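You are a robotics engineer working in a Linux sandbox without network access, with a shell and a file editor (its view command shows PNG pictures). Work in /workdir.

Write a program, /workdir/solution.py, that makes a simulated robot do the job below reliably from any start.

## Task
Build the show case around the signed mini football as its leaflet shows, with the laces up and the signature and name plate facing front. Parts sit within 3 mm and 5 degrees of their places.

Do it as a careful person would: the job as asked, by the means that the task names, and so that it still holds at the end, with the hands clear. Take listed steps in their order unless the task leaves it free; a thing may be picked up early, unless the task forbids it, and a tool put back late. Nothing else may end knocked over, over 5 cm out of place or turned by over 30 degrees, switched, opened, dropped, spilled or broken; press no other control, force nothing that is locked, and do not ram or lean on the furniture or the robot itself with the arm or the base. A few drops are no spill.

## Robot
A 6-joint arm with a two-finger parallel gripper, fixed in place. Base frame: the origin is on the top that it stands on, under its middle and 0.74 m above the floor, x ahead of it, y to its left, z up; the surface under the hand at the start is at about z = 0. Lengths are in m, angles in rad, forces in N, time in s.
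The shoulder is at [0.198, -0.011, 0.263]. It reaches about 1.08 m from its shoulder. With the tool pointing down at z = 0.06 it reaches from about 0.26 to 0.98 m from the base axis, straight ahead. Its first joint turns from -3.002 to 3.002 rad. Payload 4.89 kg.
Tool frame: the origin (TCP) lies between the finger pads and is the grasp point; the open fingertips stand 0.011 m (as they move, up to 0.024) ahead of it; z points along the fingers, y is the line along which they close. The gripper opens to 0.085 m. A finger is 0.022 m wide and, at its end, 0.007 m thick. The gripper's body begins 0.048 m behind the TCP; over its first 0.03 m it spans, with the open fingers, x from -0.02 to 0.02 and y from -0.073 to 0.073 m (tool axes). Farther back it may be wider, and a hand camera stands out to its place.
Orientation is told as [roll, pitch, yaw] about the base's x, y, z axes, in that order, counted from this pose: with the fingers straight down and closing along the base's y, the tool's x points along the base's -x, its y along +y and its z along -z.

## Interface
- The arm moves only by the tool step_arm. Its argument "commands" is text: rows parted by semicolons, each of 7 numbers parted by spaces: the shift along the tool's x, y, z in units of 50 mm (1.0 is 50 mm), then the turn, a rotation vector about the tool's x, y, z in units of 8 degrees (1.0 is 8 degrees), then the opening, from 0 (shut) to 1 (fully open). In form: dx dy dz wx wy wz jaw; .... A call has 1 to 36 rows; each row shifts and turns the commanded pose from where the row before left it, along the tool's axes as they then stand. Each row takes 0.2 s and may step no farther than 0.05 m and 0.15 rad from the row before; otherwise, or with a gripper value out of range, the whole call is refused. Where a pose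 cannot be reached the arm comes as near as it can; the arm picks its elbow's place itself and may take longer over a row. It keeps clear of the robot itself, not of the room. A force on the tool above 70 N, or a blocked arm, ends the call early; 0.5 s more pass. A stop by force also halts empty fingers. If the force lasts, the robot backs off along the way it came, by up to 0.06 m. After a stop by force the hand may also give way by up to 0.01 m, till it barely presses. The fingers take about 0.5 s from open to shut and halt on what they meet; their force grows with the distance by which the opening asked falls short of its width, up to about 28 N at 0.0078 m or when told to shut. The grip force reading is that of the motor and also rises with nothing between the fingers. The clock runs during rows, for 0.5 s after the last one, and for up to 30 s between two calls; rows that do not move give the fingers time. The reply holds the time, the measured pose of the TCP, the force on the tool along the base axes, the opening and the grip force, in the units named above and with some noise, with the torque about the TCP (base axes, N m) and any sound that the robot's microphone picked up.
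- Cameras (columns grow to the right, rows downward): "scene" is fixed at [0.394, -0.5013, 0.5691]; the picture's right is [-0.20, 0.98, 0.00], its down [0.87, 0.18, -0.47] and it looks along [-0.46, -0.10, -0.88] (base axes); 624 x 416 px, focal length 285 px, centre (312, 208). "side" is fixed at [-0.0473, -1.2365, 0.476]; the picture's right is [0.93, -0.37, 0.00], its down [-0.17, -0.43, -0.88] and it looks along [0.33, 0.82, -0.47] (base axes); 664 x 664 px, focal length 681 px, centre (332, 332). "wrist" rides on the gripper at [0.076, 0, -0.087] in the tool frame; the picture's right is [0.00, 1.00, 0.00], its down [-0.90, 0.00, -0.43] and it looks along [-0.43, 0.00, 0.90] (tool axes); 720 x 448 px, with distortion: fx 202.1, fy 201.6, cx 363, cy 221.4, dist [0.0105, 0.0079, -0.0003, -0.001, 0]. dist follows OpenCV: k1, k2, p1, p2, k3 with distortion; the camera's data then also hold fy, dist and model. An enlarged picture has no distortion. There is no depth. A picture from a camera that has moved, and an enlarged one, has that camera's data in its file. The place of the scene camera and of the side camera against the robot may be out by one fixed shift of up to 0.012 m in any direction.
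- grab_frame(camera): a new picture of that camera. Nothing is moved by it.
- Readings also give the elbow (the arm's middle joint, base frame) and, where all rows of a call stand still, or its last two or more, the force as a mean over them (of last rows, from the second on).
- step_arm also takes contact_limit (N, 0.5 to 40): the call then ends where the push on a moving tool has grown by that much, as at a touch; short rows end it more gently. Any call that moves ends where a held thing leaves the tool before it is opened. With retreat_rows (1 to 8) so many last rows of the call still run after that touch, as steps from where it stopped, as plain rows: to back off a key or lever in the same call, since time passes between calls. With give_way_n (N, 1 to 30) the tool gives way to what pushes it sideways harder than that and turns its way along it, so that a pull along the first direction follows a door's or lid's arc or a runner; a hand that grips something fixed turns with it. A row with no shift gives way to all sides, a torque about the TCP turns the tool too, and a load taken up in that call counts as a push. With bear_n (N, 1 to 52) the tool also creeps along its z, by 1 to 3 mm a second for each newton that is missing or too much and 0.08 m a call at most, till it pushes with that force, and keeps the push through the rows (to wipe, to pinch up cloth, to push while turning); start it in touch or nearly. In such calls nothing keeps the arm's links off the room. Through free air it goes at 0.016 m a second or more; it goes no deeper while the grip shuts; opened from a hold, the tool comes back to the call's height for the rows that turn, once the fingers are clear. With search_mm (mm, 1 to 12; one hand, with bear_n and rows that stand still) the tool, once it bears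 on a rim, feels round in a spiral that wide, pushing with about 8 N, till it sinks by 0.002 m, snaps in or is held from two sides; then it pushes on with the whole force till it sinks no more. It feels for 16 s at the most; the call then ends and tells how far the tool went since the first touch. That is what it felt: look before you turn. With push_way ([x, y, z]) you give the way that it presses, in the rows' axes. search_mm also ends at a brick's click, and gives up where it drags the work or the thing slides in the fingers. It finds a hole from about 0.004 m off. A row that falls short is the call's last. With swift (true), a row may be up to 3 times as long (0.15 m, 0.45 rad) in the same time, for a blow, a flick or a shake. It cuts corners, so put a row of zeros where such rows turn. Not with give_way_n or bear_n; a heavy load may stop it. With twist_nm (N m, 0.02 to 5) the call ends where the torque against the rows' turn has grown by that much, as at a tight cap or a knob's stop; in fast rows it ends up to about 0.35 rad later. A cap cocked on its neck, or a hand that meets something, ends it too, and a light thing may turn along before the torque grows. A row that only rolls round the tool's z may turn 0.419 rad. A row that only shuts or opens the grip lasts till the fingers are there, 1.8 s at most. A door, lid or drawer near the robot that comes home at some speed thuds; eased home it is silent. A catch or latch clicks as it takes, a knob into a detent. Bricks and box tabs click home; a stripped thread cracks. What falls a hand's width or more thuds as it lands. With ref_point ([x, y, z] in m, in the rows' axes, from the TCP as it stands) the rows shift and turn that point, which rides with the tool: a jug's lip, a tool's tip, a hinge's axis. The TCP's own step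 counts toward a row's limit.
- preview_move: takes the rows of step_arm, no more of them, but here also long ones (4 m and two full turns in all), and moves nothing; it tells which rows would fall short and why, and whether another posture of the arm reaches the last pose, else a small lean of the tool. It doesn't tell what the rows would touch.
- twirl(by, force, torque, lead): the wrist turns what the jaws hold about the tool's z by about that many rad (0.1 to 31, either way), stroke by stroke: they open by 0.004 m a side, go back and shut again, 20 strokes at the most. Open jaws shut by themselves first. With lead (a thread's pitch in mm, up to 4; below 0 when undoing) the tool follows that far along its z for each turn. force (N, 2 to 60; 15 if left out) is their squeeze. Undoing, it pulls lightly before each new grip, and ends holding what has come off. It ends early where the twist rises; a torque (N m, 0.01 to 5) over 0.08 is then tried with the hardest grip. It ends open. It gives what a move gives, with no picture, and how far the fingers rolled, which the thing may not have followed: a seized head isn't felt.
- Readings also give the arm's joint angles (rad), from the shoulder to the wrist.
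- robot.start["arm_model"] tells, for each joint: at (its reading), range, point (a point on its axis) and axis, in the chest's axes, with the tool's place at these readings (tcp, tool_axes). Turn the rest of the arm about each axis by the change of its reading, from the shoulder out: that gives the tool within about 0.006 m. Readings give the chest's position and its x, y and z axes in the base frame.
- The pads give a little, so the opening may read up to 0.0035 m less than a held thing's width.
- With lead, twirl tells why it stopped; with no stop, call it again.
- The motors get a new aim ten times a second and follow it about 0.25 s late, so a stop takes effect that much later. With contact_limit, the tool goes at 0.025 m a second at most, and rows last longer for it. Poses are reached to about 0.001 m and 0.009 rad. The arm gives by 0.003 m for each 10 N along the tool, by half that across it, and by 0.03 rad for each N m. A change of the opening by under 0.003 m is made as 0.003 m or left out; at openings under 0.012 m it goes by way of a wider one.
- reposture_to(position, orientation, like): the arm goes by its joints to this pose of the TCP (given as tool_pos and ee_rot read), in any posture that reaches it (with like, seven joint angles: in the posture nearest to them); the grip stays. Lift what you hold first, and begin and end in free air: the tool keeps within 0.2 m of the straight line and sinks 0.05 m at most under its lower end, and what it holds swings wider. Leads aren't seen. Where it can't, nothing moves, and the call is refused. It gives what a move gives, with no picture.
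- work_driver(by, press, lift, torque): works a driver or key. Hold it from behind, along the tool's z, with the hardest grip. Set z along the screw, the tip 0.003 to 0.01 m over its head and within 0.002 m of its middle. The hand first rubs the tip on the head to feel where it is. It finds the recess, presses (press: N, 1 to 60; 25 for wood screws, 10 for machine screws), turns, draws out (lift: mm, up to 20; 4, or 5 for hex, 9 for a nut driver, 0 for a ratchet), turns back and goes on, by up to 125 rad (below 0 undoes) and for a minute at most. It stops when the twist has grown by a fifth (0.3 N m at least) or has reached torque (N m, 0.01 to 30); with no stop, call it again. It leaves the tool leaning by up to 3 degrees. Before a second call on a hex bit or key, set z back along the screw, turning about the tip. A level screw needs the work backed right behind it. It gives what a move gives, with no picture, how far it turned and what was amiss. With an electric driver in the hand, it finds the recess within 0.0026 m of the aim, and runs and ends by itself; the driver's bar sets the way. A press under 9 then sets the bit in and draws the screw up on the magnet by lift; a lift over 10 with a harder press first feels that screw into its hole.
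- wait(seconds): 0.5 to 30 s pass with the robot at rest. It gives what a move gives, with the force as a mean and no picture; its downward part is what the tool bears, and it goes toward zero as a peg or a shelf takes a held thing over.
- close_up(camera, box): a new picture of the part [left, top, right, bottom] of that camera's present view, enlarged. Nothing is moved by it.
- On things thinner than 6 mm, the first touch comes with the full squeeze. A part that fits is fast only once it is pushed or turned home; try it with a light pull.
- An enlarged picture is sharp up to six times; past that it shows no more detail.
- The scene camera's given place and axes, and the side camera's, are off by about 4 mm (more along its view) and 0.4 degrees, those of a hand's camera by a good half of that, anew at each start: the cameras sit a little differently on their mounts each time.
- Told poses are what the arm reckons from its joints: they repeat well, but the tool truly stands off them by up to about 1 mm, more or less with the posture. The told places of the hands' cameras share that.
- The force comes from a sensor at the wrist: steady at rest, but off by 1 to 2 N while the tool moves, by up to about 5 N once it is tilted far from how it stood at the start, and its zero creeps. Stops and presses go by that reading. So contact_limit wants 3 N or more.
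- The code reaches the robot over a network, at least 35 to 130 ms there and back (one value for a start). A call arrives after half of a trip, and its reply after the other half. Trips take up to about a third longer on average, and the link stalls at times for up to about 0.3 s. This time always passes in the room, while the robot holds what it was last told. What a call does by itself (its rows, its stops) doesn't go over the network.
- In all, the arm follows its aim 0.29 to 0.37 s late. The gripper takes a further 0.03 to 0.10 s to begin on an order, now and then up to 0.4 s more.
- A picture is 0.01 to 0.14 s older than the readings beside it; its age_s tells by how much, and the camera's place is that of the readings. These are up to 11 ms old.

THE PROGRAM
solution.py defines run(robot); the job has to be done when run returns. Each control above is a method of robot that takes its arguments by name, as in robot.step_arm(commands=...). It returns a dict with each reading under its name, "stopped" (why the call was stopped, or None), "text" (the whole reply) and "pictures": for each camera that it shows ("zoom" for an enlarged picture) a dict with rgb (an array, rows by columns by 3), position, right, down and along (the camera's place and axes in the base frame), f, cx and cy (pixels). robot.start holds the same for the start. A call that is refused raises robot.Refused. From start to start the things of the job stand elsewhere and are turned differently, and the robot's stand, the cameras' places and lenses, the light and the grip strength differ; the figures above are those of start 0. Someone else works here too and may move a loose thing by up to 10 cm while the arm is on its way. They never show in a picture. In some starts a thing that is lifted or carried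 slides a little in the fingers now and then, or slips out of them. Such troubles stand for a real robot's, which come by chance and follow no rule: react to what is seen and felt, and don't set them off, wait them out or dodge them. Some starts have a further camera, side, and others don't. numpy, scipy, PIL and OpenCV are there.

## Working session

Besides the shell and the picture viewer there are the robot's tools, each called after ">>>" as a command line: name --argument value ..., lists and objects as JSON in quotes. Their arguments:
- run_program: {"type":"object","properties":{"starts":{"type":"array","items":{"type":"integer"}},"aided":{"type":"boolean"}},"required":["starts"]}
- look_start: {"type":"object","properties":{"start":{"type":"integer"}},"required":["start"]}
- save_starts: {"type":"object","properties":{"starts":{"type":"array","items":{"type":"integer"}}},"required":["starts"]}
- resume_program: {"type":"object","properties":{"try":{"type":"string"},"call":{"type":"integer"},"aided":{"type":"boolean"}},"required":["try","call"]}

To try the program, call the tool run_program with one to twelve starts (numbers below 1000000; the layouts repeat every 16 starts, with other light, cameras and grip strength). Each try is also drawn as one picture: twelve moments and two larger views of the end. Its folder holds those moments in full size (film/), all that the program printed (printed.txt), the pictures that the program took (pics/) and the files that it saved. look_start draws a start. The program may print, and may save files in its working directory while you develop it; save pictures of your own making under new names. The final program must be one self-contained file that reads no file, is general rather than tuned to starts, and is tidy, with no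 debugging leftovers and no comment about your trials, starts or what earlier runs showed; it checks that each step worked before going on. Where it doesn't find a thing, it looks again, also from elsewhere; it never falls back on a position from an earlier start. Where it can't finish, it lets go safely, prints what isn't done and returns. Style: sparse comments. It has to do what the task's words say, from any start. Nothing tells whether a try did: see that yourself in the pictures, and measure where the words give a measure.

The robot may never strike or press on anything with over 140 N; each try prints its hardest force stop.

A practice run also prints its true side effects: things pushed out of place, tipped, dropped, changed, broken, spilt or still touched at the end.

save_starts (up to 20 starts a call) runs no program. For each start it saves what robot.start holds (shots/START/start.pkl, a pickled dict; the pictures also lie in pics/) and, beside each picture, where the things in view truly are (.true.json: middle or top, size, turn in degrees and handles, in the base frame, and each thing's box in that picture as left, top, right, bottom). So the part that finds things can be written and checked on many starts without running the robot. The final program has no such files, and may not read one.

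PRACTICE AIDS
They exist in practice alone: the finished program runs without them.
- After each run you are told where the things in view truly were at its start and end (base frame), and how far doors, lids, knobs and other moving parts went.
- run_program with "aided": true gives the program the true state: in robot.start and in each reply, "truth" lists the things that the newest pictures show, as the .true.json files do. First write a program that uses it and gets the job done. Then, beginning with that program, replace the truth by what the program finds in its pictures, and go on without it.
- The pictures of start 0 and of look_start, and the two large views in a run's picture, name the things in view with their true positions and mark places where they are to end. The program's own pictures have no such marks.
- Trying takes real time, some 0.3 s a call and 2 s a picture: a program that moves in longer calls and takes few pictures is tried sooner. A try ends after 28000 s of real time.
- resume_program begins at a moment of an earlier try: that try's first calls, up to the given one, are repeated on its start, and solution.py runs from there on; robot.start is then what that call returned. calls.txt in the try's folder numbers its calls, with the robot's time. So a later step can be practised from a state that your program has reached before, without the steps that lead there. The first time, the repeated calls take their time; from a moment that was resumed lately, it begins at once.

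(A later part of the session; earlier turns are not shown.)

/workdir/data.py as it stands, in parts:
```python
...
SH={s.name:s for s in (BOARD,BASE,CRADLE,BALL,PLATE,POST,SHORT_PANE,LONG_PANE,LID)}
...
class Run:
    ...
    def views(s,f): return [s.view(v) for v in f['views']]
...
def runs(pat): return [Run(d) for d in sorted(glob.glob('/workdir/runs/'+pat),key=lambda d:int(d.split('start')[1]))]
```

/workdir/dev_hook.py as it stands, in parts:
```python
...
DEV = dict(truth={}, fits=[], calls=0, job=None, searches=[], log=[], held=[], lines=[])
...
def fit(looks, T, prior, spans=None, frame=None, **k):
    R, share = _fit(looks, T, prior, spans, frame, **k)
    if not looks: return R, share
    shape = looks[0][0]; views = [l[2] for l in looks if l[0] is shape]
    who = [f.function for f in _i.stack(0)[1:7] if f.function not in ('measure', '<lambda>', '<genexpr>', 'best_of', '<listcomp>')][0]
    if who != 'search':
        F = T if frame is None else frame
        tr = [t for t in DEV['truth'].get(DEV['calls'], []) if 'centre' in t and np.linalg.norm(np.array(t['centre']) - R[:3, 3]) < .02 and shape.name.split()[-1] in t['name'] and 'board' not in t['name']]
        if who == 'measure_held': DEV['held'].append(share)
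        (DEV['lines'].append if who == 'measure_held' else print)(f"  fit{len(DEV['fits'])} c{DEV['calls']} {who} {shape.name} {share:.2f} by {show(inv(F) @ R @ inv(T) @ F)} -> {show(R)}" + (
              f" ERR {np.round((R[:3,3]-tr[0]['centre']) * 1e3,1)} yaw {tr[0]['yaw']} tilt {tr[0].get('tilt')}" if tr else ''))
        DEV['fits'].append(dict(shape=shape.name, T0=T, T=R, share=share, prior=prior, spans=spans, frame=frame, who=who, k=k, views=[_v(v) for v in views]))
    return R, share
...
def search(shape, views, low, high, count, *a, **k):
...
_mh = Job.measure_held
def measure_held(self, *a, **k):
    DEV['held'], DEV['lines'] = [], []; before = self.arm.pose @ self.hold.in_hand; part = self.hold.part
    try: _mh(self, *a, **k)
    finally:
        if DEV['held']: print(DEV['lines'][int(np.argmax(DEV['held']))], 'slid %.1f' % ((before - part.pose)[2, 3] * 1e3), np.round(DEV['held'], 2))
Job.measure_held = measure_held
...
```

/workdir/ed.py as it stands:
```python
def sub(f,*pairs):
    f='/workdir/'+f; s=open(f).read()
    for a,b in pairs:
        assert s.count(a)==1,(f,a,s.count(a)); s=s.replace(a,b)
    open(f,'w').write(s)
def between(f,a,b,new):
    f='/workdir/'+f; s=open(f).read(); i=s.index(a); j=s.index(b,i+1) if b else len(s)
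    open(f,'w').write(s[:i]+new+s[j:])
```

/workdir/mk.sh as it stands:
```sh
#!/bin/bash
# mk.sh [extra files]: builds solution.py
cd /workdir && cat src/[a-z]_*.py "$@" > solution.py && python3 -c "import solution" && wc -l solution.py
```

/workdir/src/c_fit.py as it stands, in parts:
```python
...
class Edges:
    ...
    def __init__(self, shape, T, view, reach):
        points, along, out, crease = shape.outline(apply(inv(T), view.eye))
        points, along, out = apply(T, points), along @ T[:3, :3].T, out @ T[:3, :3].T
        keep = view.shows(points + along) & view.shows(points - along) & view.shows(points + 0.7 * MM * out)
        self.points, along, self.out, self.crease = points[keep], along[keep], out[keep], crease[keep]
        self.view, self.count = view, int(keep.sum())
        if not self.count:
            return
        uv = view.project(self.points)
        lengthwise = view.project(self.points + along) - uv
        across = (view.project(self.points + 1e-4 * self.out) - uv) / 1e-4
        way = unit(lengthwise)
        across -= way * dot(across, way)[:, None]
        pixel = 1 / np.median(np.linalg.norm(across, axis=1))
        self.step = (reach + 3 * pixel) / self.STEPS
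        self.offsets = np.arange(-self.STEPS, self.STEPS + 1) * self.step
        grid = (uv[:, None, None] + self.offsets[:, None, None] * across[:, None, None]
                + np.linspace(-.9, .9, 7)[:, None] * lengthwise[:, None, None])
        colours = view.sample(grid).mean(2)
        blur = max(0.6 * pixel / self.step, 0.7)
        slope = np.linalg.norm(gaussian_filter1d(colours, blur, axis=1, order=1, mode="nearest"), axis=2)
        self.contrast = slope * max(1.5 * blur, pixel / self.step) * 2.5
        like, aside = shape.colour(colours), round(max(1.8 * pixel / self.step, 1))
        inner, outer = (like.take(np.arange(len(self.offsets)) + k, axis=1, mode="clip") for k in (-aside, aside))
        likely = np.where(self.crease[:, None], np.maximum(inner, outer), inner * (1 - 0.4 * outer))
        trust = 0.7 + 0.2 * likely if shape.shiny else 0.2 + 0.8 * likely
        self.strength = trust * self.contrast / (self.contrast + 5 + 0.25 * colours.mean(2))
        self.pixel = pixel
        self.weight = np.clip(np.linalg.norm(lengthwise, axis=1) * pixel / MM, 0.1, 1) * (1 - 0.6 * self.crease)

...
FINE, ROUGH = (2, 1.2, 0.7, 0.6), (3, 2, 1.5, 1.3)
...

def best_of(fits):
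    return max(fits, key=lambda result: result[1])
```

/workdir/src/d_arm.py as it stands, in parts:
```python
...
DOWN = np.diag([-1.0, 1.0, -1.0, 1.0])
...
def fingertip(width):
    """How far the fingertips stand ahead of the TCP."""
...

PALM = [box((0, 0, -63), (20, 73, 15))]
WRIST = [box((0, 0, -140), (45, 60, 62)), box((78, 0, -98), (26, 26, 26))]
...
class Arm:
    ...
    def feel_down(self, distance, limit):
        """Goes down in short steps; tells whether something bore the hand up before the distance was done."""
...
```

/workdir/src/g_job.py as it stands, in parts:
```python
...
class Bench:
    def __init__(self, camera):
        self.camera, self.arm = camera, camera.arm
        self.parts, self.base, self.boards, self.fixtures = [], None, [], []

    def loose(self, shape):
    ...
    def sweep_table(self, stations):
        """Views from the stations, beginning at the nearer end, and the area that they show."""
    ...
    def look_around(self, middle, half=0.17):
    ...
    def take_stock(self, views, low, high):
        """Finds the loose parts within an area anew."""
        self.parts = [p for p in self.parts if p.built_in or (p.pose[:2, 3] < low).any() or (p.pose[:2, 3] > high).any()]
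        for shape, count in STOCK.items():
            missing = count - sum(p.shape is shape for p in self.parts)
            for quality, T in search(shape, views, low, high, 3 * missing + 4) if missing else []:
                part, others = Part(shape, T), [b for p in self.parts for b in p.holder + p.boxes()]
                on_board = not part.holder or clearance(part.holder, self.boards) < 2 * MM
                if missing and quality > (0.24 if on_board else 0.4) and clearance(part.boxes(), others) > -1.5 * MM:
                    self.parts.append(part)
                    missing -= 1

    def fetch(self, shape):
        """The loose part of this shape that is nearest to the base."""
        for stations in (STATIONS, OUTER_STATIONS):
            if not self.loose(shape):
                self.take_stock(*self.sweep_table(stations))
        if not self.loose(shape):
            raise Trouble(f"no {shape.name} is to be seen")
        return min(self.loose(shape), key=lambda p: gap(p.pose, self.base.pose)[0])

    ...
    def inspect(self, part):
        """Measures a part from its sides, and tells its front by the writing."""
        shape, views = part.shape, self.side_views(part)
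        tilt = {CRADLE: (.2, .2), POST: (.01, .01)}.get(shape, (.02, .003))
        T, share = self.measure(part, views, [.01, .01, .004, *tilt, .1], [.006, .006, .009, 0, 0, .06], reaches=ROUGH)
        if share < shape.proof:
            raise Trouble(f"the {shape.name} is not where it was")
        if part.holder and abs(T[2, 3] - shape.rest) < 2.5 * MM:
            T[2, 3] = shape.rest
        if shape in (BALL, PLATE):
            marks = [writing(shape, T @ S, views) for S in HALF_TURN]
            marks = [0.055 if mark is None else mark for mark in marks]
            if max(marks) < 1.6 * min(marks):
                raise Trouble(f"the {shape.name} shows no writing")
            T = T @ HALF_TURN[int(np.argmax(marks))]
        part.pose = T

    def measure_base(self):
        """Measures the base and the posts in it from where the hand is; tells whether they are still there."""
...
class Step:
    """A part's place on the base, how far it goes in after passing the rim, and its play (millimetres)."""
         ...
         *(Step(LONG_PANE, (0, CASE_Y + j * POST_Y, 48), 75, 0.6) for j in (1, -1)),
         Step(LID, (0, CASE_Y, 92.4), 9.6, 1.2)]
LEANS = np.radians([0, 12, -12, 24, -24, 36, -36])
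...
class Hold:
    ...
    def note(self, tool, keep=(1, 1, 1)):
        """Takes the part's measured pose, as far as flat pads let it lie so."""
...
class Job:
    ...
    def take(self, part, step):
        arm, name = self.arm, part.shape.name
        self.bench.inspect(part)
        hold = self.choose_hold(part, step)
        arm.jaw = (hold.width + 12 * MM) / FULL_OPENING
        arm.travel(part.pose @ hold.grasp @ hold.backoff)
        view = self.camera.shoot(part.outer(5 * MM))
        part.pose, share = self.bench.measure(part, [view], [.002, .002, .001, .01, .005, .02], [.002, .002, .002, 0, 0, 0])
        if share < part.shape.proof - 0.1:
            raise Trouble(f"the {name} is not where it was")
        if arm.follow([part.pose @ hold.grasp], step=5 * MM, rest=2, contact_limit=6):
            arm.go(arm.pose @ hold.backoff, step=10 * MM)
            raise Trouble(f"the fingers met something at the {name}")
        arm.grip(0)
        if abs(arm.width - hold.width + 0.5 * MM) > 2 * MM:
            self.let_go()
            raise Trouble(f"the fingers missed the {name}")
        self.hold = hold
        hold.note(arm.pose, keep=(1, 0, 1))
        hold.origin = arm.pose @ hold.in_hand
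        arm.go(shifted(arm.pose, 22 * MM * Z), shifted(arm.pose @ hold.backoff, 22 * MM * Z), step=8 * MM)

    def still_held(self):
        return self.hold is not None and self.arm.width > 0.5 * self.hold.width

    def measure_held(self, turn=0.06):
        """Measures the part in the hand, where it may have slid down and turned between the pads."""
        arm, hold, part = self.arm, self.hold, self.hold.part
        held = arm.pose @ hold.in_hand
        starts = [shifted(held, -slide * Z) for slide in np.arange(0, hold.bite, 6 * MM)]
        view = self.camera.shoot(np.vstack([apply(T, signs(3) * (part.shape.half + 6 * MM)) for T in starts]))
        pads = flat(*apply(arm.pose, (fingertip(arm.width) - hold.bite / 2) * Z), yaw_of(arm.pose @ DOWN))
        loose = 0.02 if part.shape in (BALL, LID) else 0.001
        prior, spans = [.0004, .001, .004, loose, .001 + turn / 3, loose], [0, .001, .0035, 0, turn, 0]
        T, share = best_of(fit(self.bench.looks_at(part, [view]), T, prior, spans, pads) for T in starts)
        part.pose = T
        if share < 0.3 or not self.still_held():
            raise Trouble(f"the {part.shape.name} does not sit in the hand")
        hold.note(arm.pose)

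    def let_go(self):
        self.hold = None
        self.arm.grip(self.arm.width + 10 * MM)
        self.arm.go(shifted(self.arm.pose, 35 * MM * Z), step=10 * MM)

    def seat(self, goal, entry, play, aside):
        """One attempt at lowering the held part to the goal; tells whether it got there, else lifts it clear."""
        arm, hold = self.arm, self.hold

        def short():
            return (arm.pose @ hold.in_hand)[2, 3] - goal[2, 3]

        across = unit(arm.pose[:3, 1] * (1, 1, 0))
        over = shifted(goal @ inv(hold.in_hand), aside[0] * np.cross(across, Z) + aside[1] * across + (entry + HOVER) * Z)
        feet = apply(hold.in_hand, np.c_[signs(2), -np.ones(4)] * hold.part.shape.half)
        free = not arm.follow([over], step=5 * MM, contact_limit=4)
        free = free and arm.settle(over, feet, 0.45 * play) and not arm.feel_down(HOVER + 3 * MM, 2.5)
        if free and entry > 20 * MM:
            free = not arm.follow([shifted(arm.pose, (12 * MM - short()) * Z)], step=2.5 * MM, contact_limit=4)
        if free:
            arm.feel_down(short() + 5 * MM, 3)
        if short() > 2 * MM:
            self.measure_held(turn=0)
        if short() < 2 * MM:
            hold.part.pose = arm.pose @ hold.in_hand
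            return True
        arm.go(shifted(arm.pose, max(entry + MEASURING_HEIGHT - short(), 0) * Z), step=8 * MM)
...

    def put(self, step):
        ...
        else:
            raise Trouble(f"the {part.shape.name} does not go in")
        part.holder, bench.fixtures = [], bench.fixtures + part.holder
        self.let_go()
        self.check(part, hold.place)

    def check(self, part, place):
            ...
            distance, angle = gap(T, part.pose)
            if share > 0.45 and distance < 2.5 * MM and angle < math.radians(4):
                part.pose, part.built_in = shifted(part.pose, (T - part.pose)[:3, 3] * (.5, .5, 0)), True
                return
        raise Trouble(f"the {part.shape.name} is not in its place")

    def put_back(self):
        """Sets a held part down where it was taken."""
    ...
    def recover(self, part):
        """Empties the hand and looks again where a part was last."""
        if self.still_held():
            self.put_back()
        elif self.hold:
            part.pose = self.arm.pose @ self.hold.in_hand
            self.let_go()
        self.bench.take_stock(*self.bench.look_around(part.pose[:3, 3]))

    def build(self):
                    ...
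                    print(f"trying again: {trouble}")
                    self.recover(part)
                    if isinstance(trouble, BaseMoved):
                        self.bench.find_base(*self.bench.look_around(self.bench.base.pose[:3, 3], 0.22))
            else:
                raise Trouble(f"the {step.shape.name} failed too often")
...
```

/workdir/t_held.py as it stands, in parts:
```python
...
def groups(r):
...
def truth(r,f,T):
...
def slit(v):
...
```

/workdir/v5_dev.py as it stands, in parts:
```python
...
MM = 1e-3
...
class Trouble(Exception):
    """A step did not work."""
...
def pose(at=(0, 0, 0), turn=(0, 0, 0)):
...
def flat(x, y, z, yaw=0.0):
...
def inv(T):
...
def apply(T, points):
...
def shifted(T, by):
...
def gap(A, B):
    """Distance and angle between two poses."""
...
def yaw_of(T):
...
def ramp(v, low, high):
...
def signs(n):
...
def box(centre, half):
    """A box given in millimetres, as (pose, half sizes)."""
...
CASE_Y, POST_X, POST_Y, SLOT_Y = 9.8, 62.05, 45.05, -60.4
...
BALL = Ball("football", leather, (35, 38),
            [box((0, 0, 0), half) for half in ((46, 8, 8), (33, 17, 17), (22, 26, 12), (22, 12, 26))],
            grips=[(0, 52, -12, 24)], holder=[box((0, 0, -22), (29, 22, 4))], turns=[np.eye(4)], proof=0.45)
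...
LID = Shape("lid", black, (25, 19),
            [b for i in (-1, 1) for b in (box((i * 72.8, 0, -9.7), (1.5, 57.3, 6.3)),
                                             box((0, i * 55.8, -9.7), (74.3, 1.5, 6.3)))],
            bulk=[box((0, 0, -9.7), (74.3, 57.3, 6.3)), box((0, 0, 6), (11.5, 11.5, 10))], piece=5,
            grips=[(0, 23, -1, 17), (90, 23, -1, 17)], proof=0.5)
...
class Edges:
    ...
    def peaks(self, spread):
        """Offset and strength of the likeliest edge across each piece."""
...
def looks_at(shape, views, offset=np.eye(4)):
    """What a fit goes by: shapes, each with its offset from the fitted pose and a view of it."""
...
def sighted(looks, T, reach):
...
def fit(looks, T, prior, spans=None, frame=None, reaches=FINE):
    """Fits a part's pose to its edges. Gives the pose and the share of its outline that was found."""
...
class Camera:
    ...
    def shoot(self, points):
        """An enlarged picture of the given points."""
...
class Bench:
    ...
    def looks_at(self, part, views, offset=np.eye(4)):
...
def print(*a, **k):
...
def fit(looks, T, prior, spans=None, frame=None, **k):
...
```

View /workdir/pics/m.png

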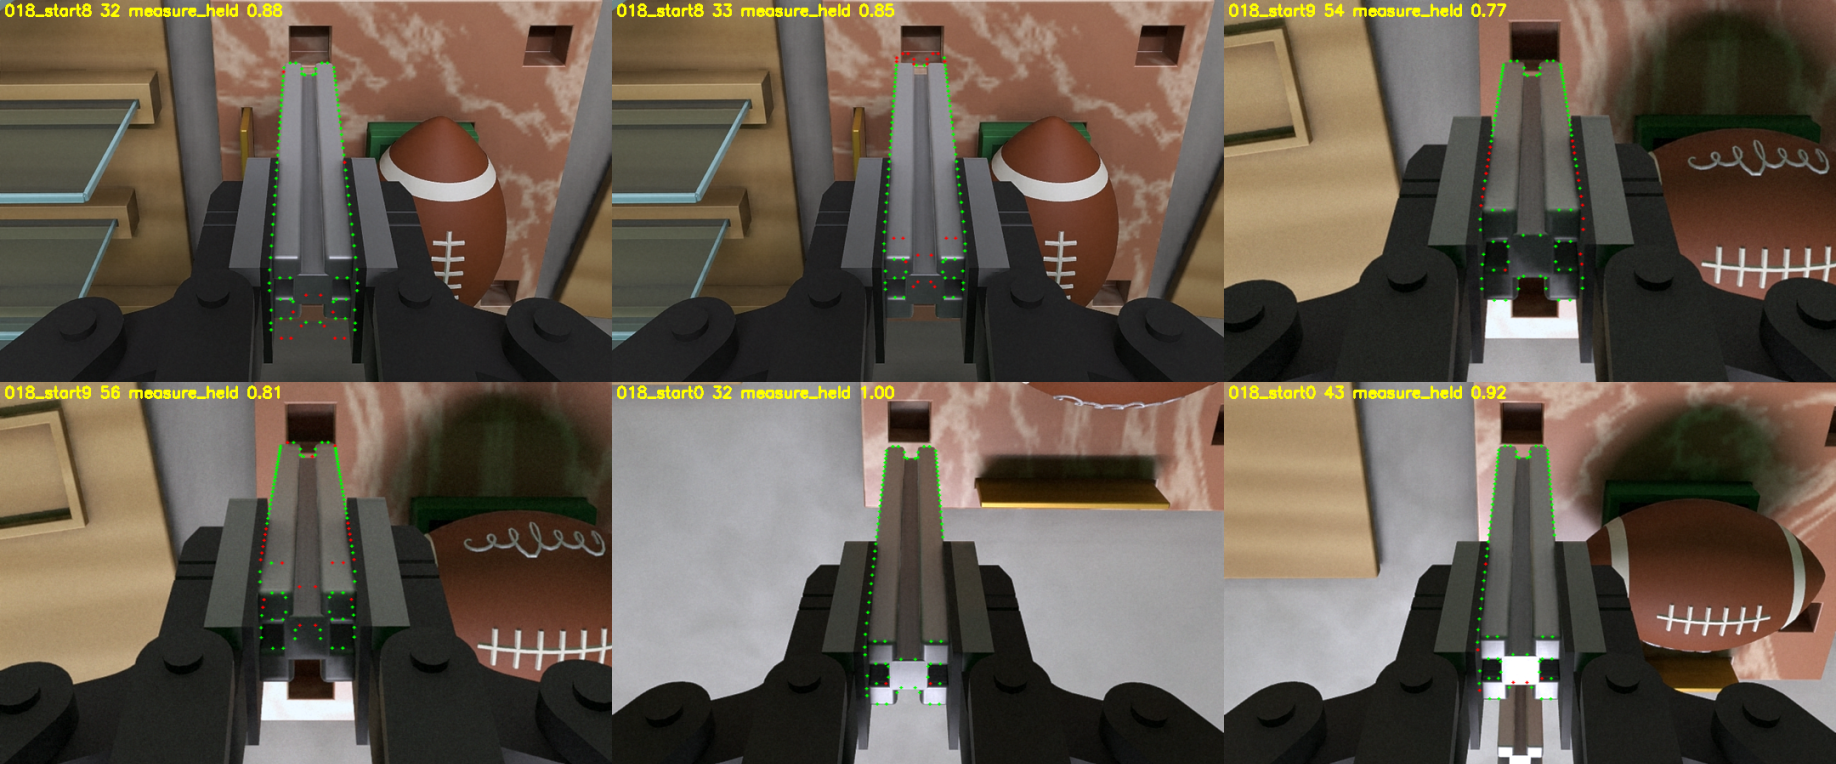

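```bash
cd /workdir && cat > t_held2.py <<'E'
from t_held import *
def telling(looks,T):
    seen=sighted(looks,T,0.7*MM)
    if not seen: return 0
    o,s=np.hstack([e.peaks(max(.4*MM,e.pixel)) for e in seen]); pix=seen[0].pixel
    w=np.hstack([e.weight/(1-.6*e.crease)*e.out[:,2]**2 for e in seen])+1e-3
    return np.average((np.abs(o)<max(.5*MM,pix))*ramp(s,.1,.28),weights=w)
n=0;M=[]
for r in runs(sys.argv[1]):
    for g in groups(r):
        k,f=g[0]; sh=SH[f['shape']]
        t=truth(r,f,f['T0'])
        if not t: continue
        sl=(f['T0'][2,3]-t['centre'][2])*1e3
        if sl<-4: continue
        v=slit(r.views(f)[0]); L=looks_at(sh,[v]); res=[]
        T,s=fit(L,f['T0'],f['prior'],np.array(f['spans'])*(0,1,0,0,0,0),f['frame'],reaches=(1.2,.7,.6)); res.append((T,s+.12,telling(L,T)))
        for _,ff in g:
            T,s=fit(L,ff['T0'],f['prior'],f['spans'],f['frame']); res.append((T,s,telling(L,T)))
        sc=[s+q for T,s,q in res]; b=int(np.argmax(sc)); E=[(T[2,3]-t['centre'][2])*1e3 for T,s,q in res]; e=E[b]; n+=1
        m=max([s for s,x in zip(sc,E) if abs(x)<2]+[0])-max([s for s,x in zip(sc,E) if abs(x)>3]+[0])
        if abs(e)>1.6 or m<.2 or sl>1.5: print(r.name,k,sh.name,'true slide %.0f new %.1f margin %.2f'%(sl,e,m),' '.join('%.0f:%.2f/%.2f'%((T[2,3]-t['centre'][2])*1e3,s,q) for T,s,q in res),'BAD' if abs(e)>1.6 else '')
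print(n)
E
time python3 t_held2.py '01[78]_*'
```

```text
017_start0 159 post true slide -2 new -1.6 margin 1.93 -2:1.08/0.85 -2:0.83/0.94 BAD
017_start0 161 post true slide -2 new -2.1 margin 1.83 -2:1.03/0.94 -1:1.00/0.83 BAD
017_start0 163 post true slide -2 new -1.6 margin 1.85 -2:1.00/0.85 -2:0.90/0.85 BAD
017_start0 165 post true slide -2 new -1.6 margin 1.86 -2:1.06/0.80 -2:0.94/0.84 BAD
017_start0 167 post true slide -2 new -2.5 margin 1.77 -3:1.01/0.89 -1:0.99/0.78 BAD
017_start0 250 post true slide -1 new -1.6 margin 1.72 -2:0.92/0.80 -2:0.77/0.79 BAD
017_start0 253 post true slide -1 new -1.7 margin 1.70 -2:0.91/0.79 -2:0.79/0.76 BAD
017_start0 261 post true slide -2 new -1.9 margin 1.98 -2:1.10/0.89 -2:0.98/0.89 BAD
017_start0 264 post true slide -2 new -1.7 margin 2.06 -2:1.11/0.95 -2:0.99/0.90 BAD
017_start0 265 post true slide -2 new -1.9 margin 1.83 -2:1.03/0.80 -2:0.90/0.80 BAD
017_start0 267 post true slide -1 new -1.8 margin 1.86 -2:1.05/0.81 -1:1.00/0.73 BAD
017_start0 268 post true slide -3 new -2.3 margin 0.00 -2:1.02/0.95 -2:0.99/0.90 BAD
017_start0 269 post true slide -3 new -1.6 margin 1.78 -3:0.89/0.70 -2:0.97/0.81 BAD
017_start0 271 post true slide -2 new -2.5 margin 0.00 -3:1.11/0.90 -3:0.99/0.90 BAD
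017_start0 272 post true slide -2 new -1.9 margin 2.00 -2:1.10/0.90 -2:0.99/0.90 BAD
017_start0 273 post true slide -2 new -2.1 margin 0.00 -2:1.08/0.81 -2:0.96/0.81 BAD
017_start0 275 post true slide -1 new -1.9 margin 1.87 -2:1.05/0.83 -1:0.96/0.90 BAD
017_start0 276 post true slide -2 new -2.1 margin 0.00 -2:1.07/0.80 -2:0.93/0.80 BAD
017_start0 277 post true slide -2 new -2.2 margin 1.82 -2:1.06/0.84 -2:1.00/0.82 BAD
017_start0 278 post true slide -2 new -2.0 margin 0.00 -2:1.05/0.80 -2:0.93/0.80 BAD
018_start0 8 cradle true slide 3 new 0.6 margin 2.10 1:1.11/1.00 1:0.97/1.00 1:0.97/1.00 
018_start0 92 short pane true slide 2 new 0.6 margin 0.72 1:0.76/0.99 1:0.64/0.99 -5:0.67/0.22 -13:0.60/0.42 -15:0.52/0.44 -21:0.58/0.03 
018_start0 101 long pane true slide 3 new -0.7 margin 1.01 -1:0.93/0.98 -1:0.81/0.98 -1:0.80/0.98 -6:0.77/0.13 -10:0.73/0.15 -12:0.74/0.14 
017_start2 117 name plate true slide 4 new -0.4 margin 1.62 -0:0.68/0.94 -0:0.56/0.94 
017_start2 141 post true slide -1 new -1.7 margin 1.98 -2:1.04/0.93 -1:0.88/0.95 BAD
017_start2 180 post true slide -2 new -1.7 margin 1.97 -2:1.03/0.94 -2:0.91/0.94 BAD
017_start2 183 post true slide -2 new -2.5 margin 0.00 -3:1.06/0.94 -2:0.93/0.95 BAD
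017_start2 185 post true slide -2 new -1.9 margin 1.85 -2:1.00/0.85 -2:0.88/0.85 BAD
017_start2 186 post true slide -1 new -1.9 margin 1.92 -2:0.99/0.93 -2:0.87/0.93 BAD
017_start2 188 post true slide -1 new -2.1 margin 0.00 -2:1.00/0.89 -2:0.88/0.89 BAD
017_start2 190 post true slide -2 new -2.2 margin 1.72 -2:1.00/0.99 -2:0.94/0.78 BAD
017_start2 192 post true slide -2 new -2.5 margin 1.79 -2:1.00/0.92 -2:0.89/0.90 BAD
017_start2 193 post true slide -3 new -1.7 margin 1.95 -2:1.00/0.94 -2:0.88/0.94 BAD
017_start2 194 post true slide -1 new -2.1 margin 1.85 -2:1.01/0.94 -2:0.90/0.95 BAD
017_start2 247 post true slide -2 new -1.9 margin 1.97 -2:1.03/0.93 -2:0.90/0.93 BAD
017_start2 249 post true slide -2 new -1.6 margin 1.91 -2:1.01/0.90 -2:0.89/0.90 BAD
017_start2 250 post true slide -2 new -1.8 margin 1.89 -2:0.99/0.89 -2:0.87/0.89 BAD
017_start2 252 post true slide -2 new -2.1 margin 0.00 -2:1.01/0.80 -2:0.87/0.80 BAD
017_start2 253 post true slide -2 new -1.9 margin 1.98 -2:1.03/0.94 -2:0.93/0.95 BAD
017_start2 261 post true slide -2 new -1.7 margin 1.95 -2:1.06/0.89 -2:0.94/0.89 BAD
017_start2 264 post true slide -2 new -2.5 margin 0.00 -3:1.02/0.94 -2:0.90/0.88 BAD
017_start2 265 post true slide -2 new -1.9 margin 1.95 -2:1.05/0.89 -2:0.93/0.89 BAD
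017_start2 268 post true slide -1 new -1.8 margin 1.93 -2:1.04/0.88 -1:0.95/0.90 BAD
017_start2 309 post true slide -1 new -2.0 margin 1.85 -2:1.01/0.84 -2:0.89/0.84 BAD
017_start2 311 post true slide -2 new -1.6 margin 1.92 -2:1.02/0.90 -2:0.89/0.90 BAD
017_start2 312 post true slide -1 new -1.8 margin 2.01 -2:1.06/0.94 -2:0.91/0.94 BAD
017_start2 314 post true slide -2 new -1.7 margin 1.90 -2:1.00/0.90 -2:0.89/0.90 BAD
017_start2 315 post true slide -2 new -1.8 margin 1.78 -2:0.99/0.79 -2:0.79/0.88 BAD
017_start2 318 post true slide -2 new -1.8 margin 1.85 -2:0.95/0.81 -2:0.90/0.95 BAD
017_start2 320 post true slide -2 new -1.9 margin 1.92 -2:1.03/0.90 -2:0.91/0.90 BAD
017_start2 321 post true slide -2 new -1.8 margin 1.80 -2:0.99/0.80 -2:0.88/0.80 BAD
017_start2 323 post true slide -2 new -1.7 margin 1.94 -2:1.04/0.90 -2:0.91/0.90 BAD
017_start2 324 post true slide -2 new -1.9 margin 1.86 -2:1.01/0.85 -1:0.88/0.95 BAD
017_start2 416 lid true slide 2 new -1.9 margin 1.57 2:0.62/0.64 -2:0.69/0.88 BAD
017_start2 438 lid true slide 9 new 0.5 margin 0.94 8:0.40/0.33 0:0.78/0.88 
018_start3 26 name plate true slide 2 new 0.8 margin 0.64 1:0.76/0.54 1:0.66/0.54 0:0.62/0.53 -7:0.50/0.15 
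018_start3 88 short pane true slide 21 new -1.1 margin 0.72 18:0.69/0.22 18:0.60/0.22 0:0.68/0.77 -0:0.70/0.92 -1:0.70/0.92 -1:0.70/0.92 
017_start6 124 post true slide -2 new -1.8 margin 1.73 -2:0.89/0.84 -1:0.78/0.90 BAD
017_start6 130 post true slide 20 new 11.9 margin -1.35 19:0.80/0.53 12:0.70/0.65 BAD
017_start6 132 post true slide 12 new 10.7 margin -1.38 12:0.86/0.50 11:0.80/0.59 BAD
017_start6 133 post true slide 10 new -0.0 margin 0.51 11:0.84/0.48 -0:0.86/0.97 
017_start6 135 post true slide 7 new 6.4 margin -1.54 6:0.90/0.64 6:0.78/0.64 BAD
017_start6 136 post true slide 6 new -1.0 margin 0.36 5:0.90/0.65 -1:0.92/1.00 
017_start6 148 post true slide -1 new -1.7 margin 1.65 -2:0.86/0.80 -2:0.74/0.80 BAD
017_start6 157 post true slide -1 new -1.8 margin 1.61 -2:0.82/0.79 -2:0.70/0.79 BAD
018_start8 39 post true slide 5 new -0.1 margin 0.24 5:1.00/0.72 5:0.88/0.72 -0:0.96/1.00 -5:0.89/0.66 -10:0.78/0.45 -16:0.77/0.24 -29:0.69/0.05 
018_start9 8 cradle true slide 4 new 0.4 margin 1.18 4:0.36/0.40 0:0.95/0.99 0:0.93/1.00 
018_start9 170 short pane true slide 2 new 0.6 margin 0.51 1:0.80/0.99 1:0.68/0.99 1:0.68/0.99 -7:0.61/0.35 -16:0.65/0.63 -20:0.65/0.63 
018_start11 32 post true slide -0 new -0.1 margin 0.17 -0:0.93/0.81 -0:0.81/0.81 -4:0.78/0.79 -15:0.63/0.32 -15:0.63/0.32 -25:0.60/0.15 -34:0.63/0.12 
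018_start12 24 name plate true slide 2 new 1.8 margin 0.95 2:0.90/0.98 2:0.78/0.98 2:0.77/0.98 -9:0.70/0.22 BAD
358
real	1m7.823s
user	1m7.544s
sys	0m0.232s
```

```bash
cd /workdir && python3 - <<'E'
from ed import *
sub('src/d_arm.py',('PALM = [box((0, 0, -63), (20, 73, 15))]','PALM = [box((0, side * 39, -63), (20, 34, 15)) for side in (-1, 1)]'))
sub('src/c_fit.py',('''def best_of(fits):''','''def level_share(looks, T):
    """The share found of those edges that tell a part's height."""
    found, weights = [np.zeros(1)], [np.full(1, 1e-3)]
    for e in sighted(looks, T, 0.7 * MM):
        offsets, strength = e.peaks(max(0.4 * MM, e.pixel))
        found.append((np.abs(offsets) < max(0.5 * MM, e.pixel)) * ramp(strength, 0.1, 0.28))
        weights.append(e.length * e.out[:, 2] ** 2 + 1e-3)
    return np.average(np.hstack(found), weights=np.hstack(weights))


def best_of(fits):'''),
('''        self.weight = np.clip(np.linalg.norm(lengthwise, axis=1) * pixel / MM, 0.1, 1) * (1 - 0.6 * self.crease)''',
'''        self.length = np.clip(np.linalg.norm(lengthwise, axis=1) * pixel / MM, 0.1, 1)
        self.weight = self.length * (1 - 0.6 * self.crease)'''))
between('src/g_job.py','    def measure_held(self','    def let_go','''    def measure_held(self, turn=0.06):
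        """Measures the part in the hand, where it may have slid down and turned between the pads."""
        arm, hold, part = self.arm, self.hold, self.hold.part
        last = arm.pose @ hold.in_hand
        top = shifted(last, ((arm.pose @ inv(hold.grasp)) - last)[2, 3] * Z)
        starts = [shifted(top, -slide * Z) for slide in np.arange(0, hold.bite, 6 * MM)]
        view = self.camera.shoot(np.vstack([apply(T, signs(3) * (part.shape.half + 6 * MM)) for T in starts]))
        looks = self.bench.looks_at(part, [view])
        pads = flat(*apply(arm.pose, (fingertip(arm.width) - hold.bite / 2) * Z), yaw_of(arm.pose @ DOWN))
        loose = 0.02 if part.shape in (BALL, LID) else 0.001
        prior = [.0004, .001, .004, loose, .001 + turn / 3, loose]
        fits = [fit(looks, last, prior, [0, .001, 0, 0, 0, 0], pads, FINE[1:])]
        fits += [fit(looks, T, prior, [0, .001, .0035, 0, turn, 0], pads) for T in starts]
        scores = [share + level_share(looks, T) + 0.12 * (k == 0) for k, (T, share) in enumerate(fits)]
        part.pose, share = fits[np.argmax(scores)]
        if share < 0.3 or not self.still_held():
            raise Trouble(f"the {part.shape.name} does not sit in the hand")
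        hold.note(arm.pose)

''')
sub('src/g_job.py',('''        if free:
            arm.feel_down(short() + 5 * MM, 3)
        if short() > 2 * MM:
            self.measure_held(turn=0)
        if short() < 2 * MM:
''','''        borne, near = not free or arm.feel_down(short() + 10 * MM, 3), min(entry / 2, 3 * MM)
        if short() > near or not self.still_held():
            self.measure_held(turn=0)
        if borne and short() < near:
'''),
('Step(LID, (0, CASE_Y, 92.4), 9.6, 1.2)','Step(LID, (0, CASE_Y, 94), 8.5, 1.2)'),
('''        self.parts, self.base, self.boards, self.fixtures = [], None, [], []
''','''        self.parts, self.base, self.boards, self.fixtures, self.mistaken = [], None, [], [], []
'''),
('''            for quality, T in search(shape, views, low, high, 3 * missing + 4) if missing else []:
''','''            found = search(shape, views, low, high, 3 * missing + 4) if missing else []
            found = [(q * 0.7 ** sum(p.shape is shape and gap(p.pose, T)[0] < 0.01 for p in self.mistaken), T) for q, T in found]
            for quality, T in sorted(found, key=lambda item: -item[0]):
'''),
('''            if not self.loose(shape):
                self.take_stock(*self.sweep_table(stations))
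''','''            if not self.loose(shape):
                self.mistaken = []
                self.take_stock(*self.sweep_table(stations))
'''),
('''        if share < shape.proof:
            raise Trouble(f"the {shape.name} is not where it was")
        if part.holder''','''        if share < shape.proof:
            self.mistaken.append(part)
            raise Trouble(f"the {shape.name} is not where it was")
        if part.holder'''),
('''        self.let_go()
        self.check(part, hold.place)

    def check(self, part, place):
        """Counts a part as built in if it is seen at its place."""
        bench = self.bench
        bench.measure_base()
        part.pose = bench.base.pose @ place
''','''        self.let_go()
        if not self.check(part, hold.place):
            raise Trouble(f"the {part.shape.name} is not in its place")

    def check(self, part, place):
        """Counts a part as built in if it is seen at its place."""
        bench = self.bench
        bench.measure_base()
        part.pose = bench.base.pose @ place
'''),
('''            if share > 0.45 and distance < 2.5 * MM and angle < math.radians(4):
                part.pose, part.built_in = shifted(part.pose, (T - part.pose)[:3, 3] * (.5, .5, 0)), True
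                return
        raise Trouble(f"the {part.shape.name} is not in its place")
''','''            if share > 0.45 and distance < 2.5 * MM and angle < math.radians(4):
                part.pose, part.built_in = shifted(part.pose, (T - part.pose)[:3, 3] * (.5, .5, 0)), True
                part.holder, bench.fixtures = [], bench.fixtures + part.holder
                return True
        return False
'''),
('''        part.holder, bench.fixtures = [], bench.fixtures + part.holder
        self.let_go()
''','''        self.let_go()
'''),
('''        """Empties the hand and looks again where a part was last."""
        if self.still_held():
            self.put_back()
        elif self.hold:
            part.pose = self.arm.pose @ self.hold.in_hand
            self.let_go()
        self.bench.take_stock(*self.bench.look_around(part.pose[:3, 3]))
''','''        """Empties the hand and looks again where a part was last; it may have dropped into its place."""
        hold, last = self.hold, part.pose
        if self.still_held():
            self.put_back()
            last = part.pose
        elif hold:
            last = self.arm.pose @ hold.in_hand
            self.let_go()
            if np.linalg.norm((self.bench.base.pose @ hold.place - last)[:2, 3]) < 0.03 and self.check(part, hold.place):
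                return
        part.pose = last
        self.bench.take_stock(*self.bench.look_around(last[:3, 3]))
'''),
('''                    self.recover(part)
''','''                    self.recover(part)
                    if part.built_in:
                        break
'''))
sub('dev_hook.py',('''        if DEV['held']: print(DEV['lines'][int(np.argmax(DEV['held']))], 'slid %.1f' % ((before - part.pose)[2, 3] * 1e3), np.round(DEV['held'], 2))''',
'''        n = len(DEV['held']); k = [i for i in range(n) if DEV['fits'][i - n]['T'] is part.pose]
        if k: print(DEV['lines'][k[0]], 'slid %.1f' % ((before - part.pose)[2, 3] * 1e3), k[0], np.round(DEV['held'], 2))'''),
("if f.function not in ('measure', '<lambda>', '<genexpr>', 'best_of', '<listcomp>')","if f.function not in ('measure', '<lambda>', '<genexpr>', 'best_of', '<listcomp>')"))
E
./mk.sh dev_hook.py
```

```text
1307 solution.py
```

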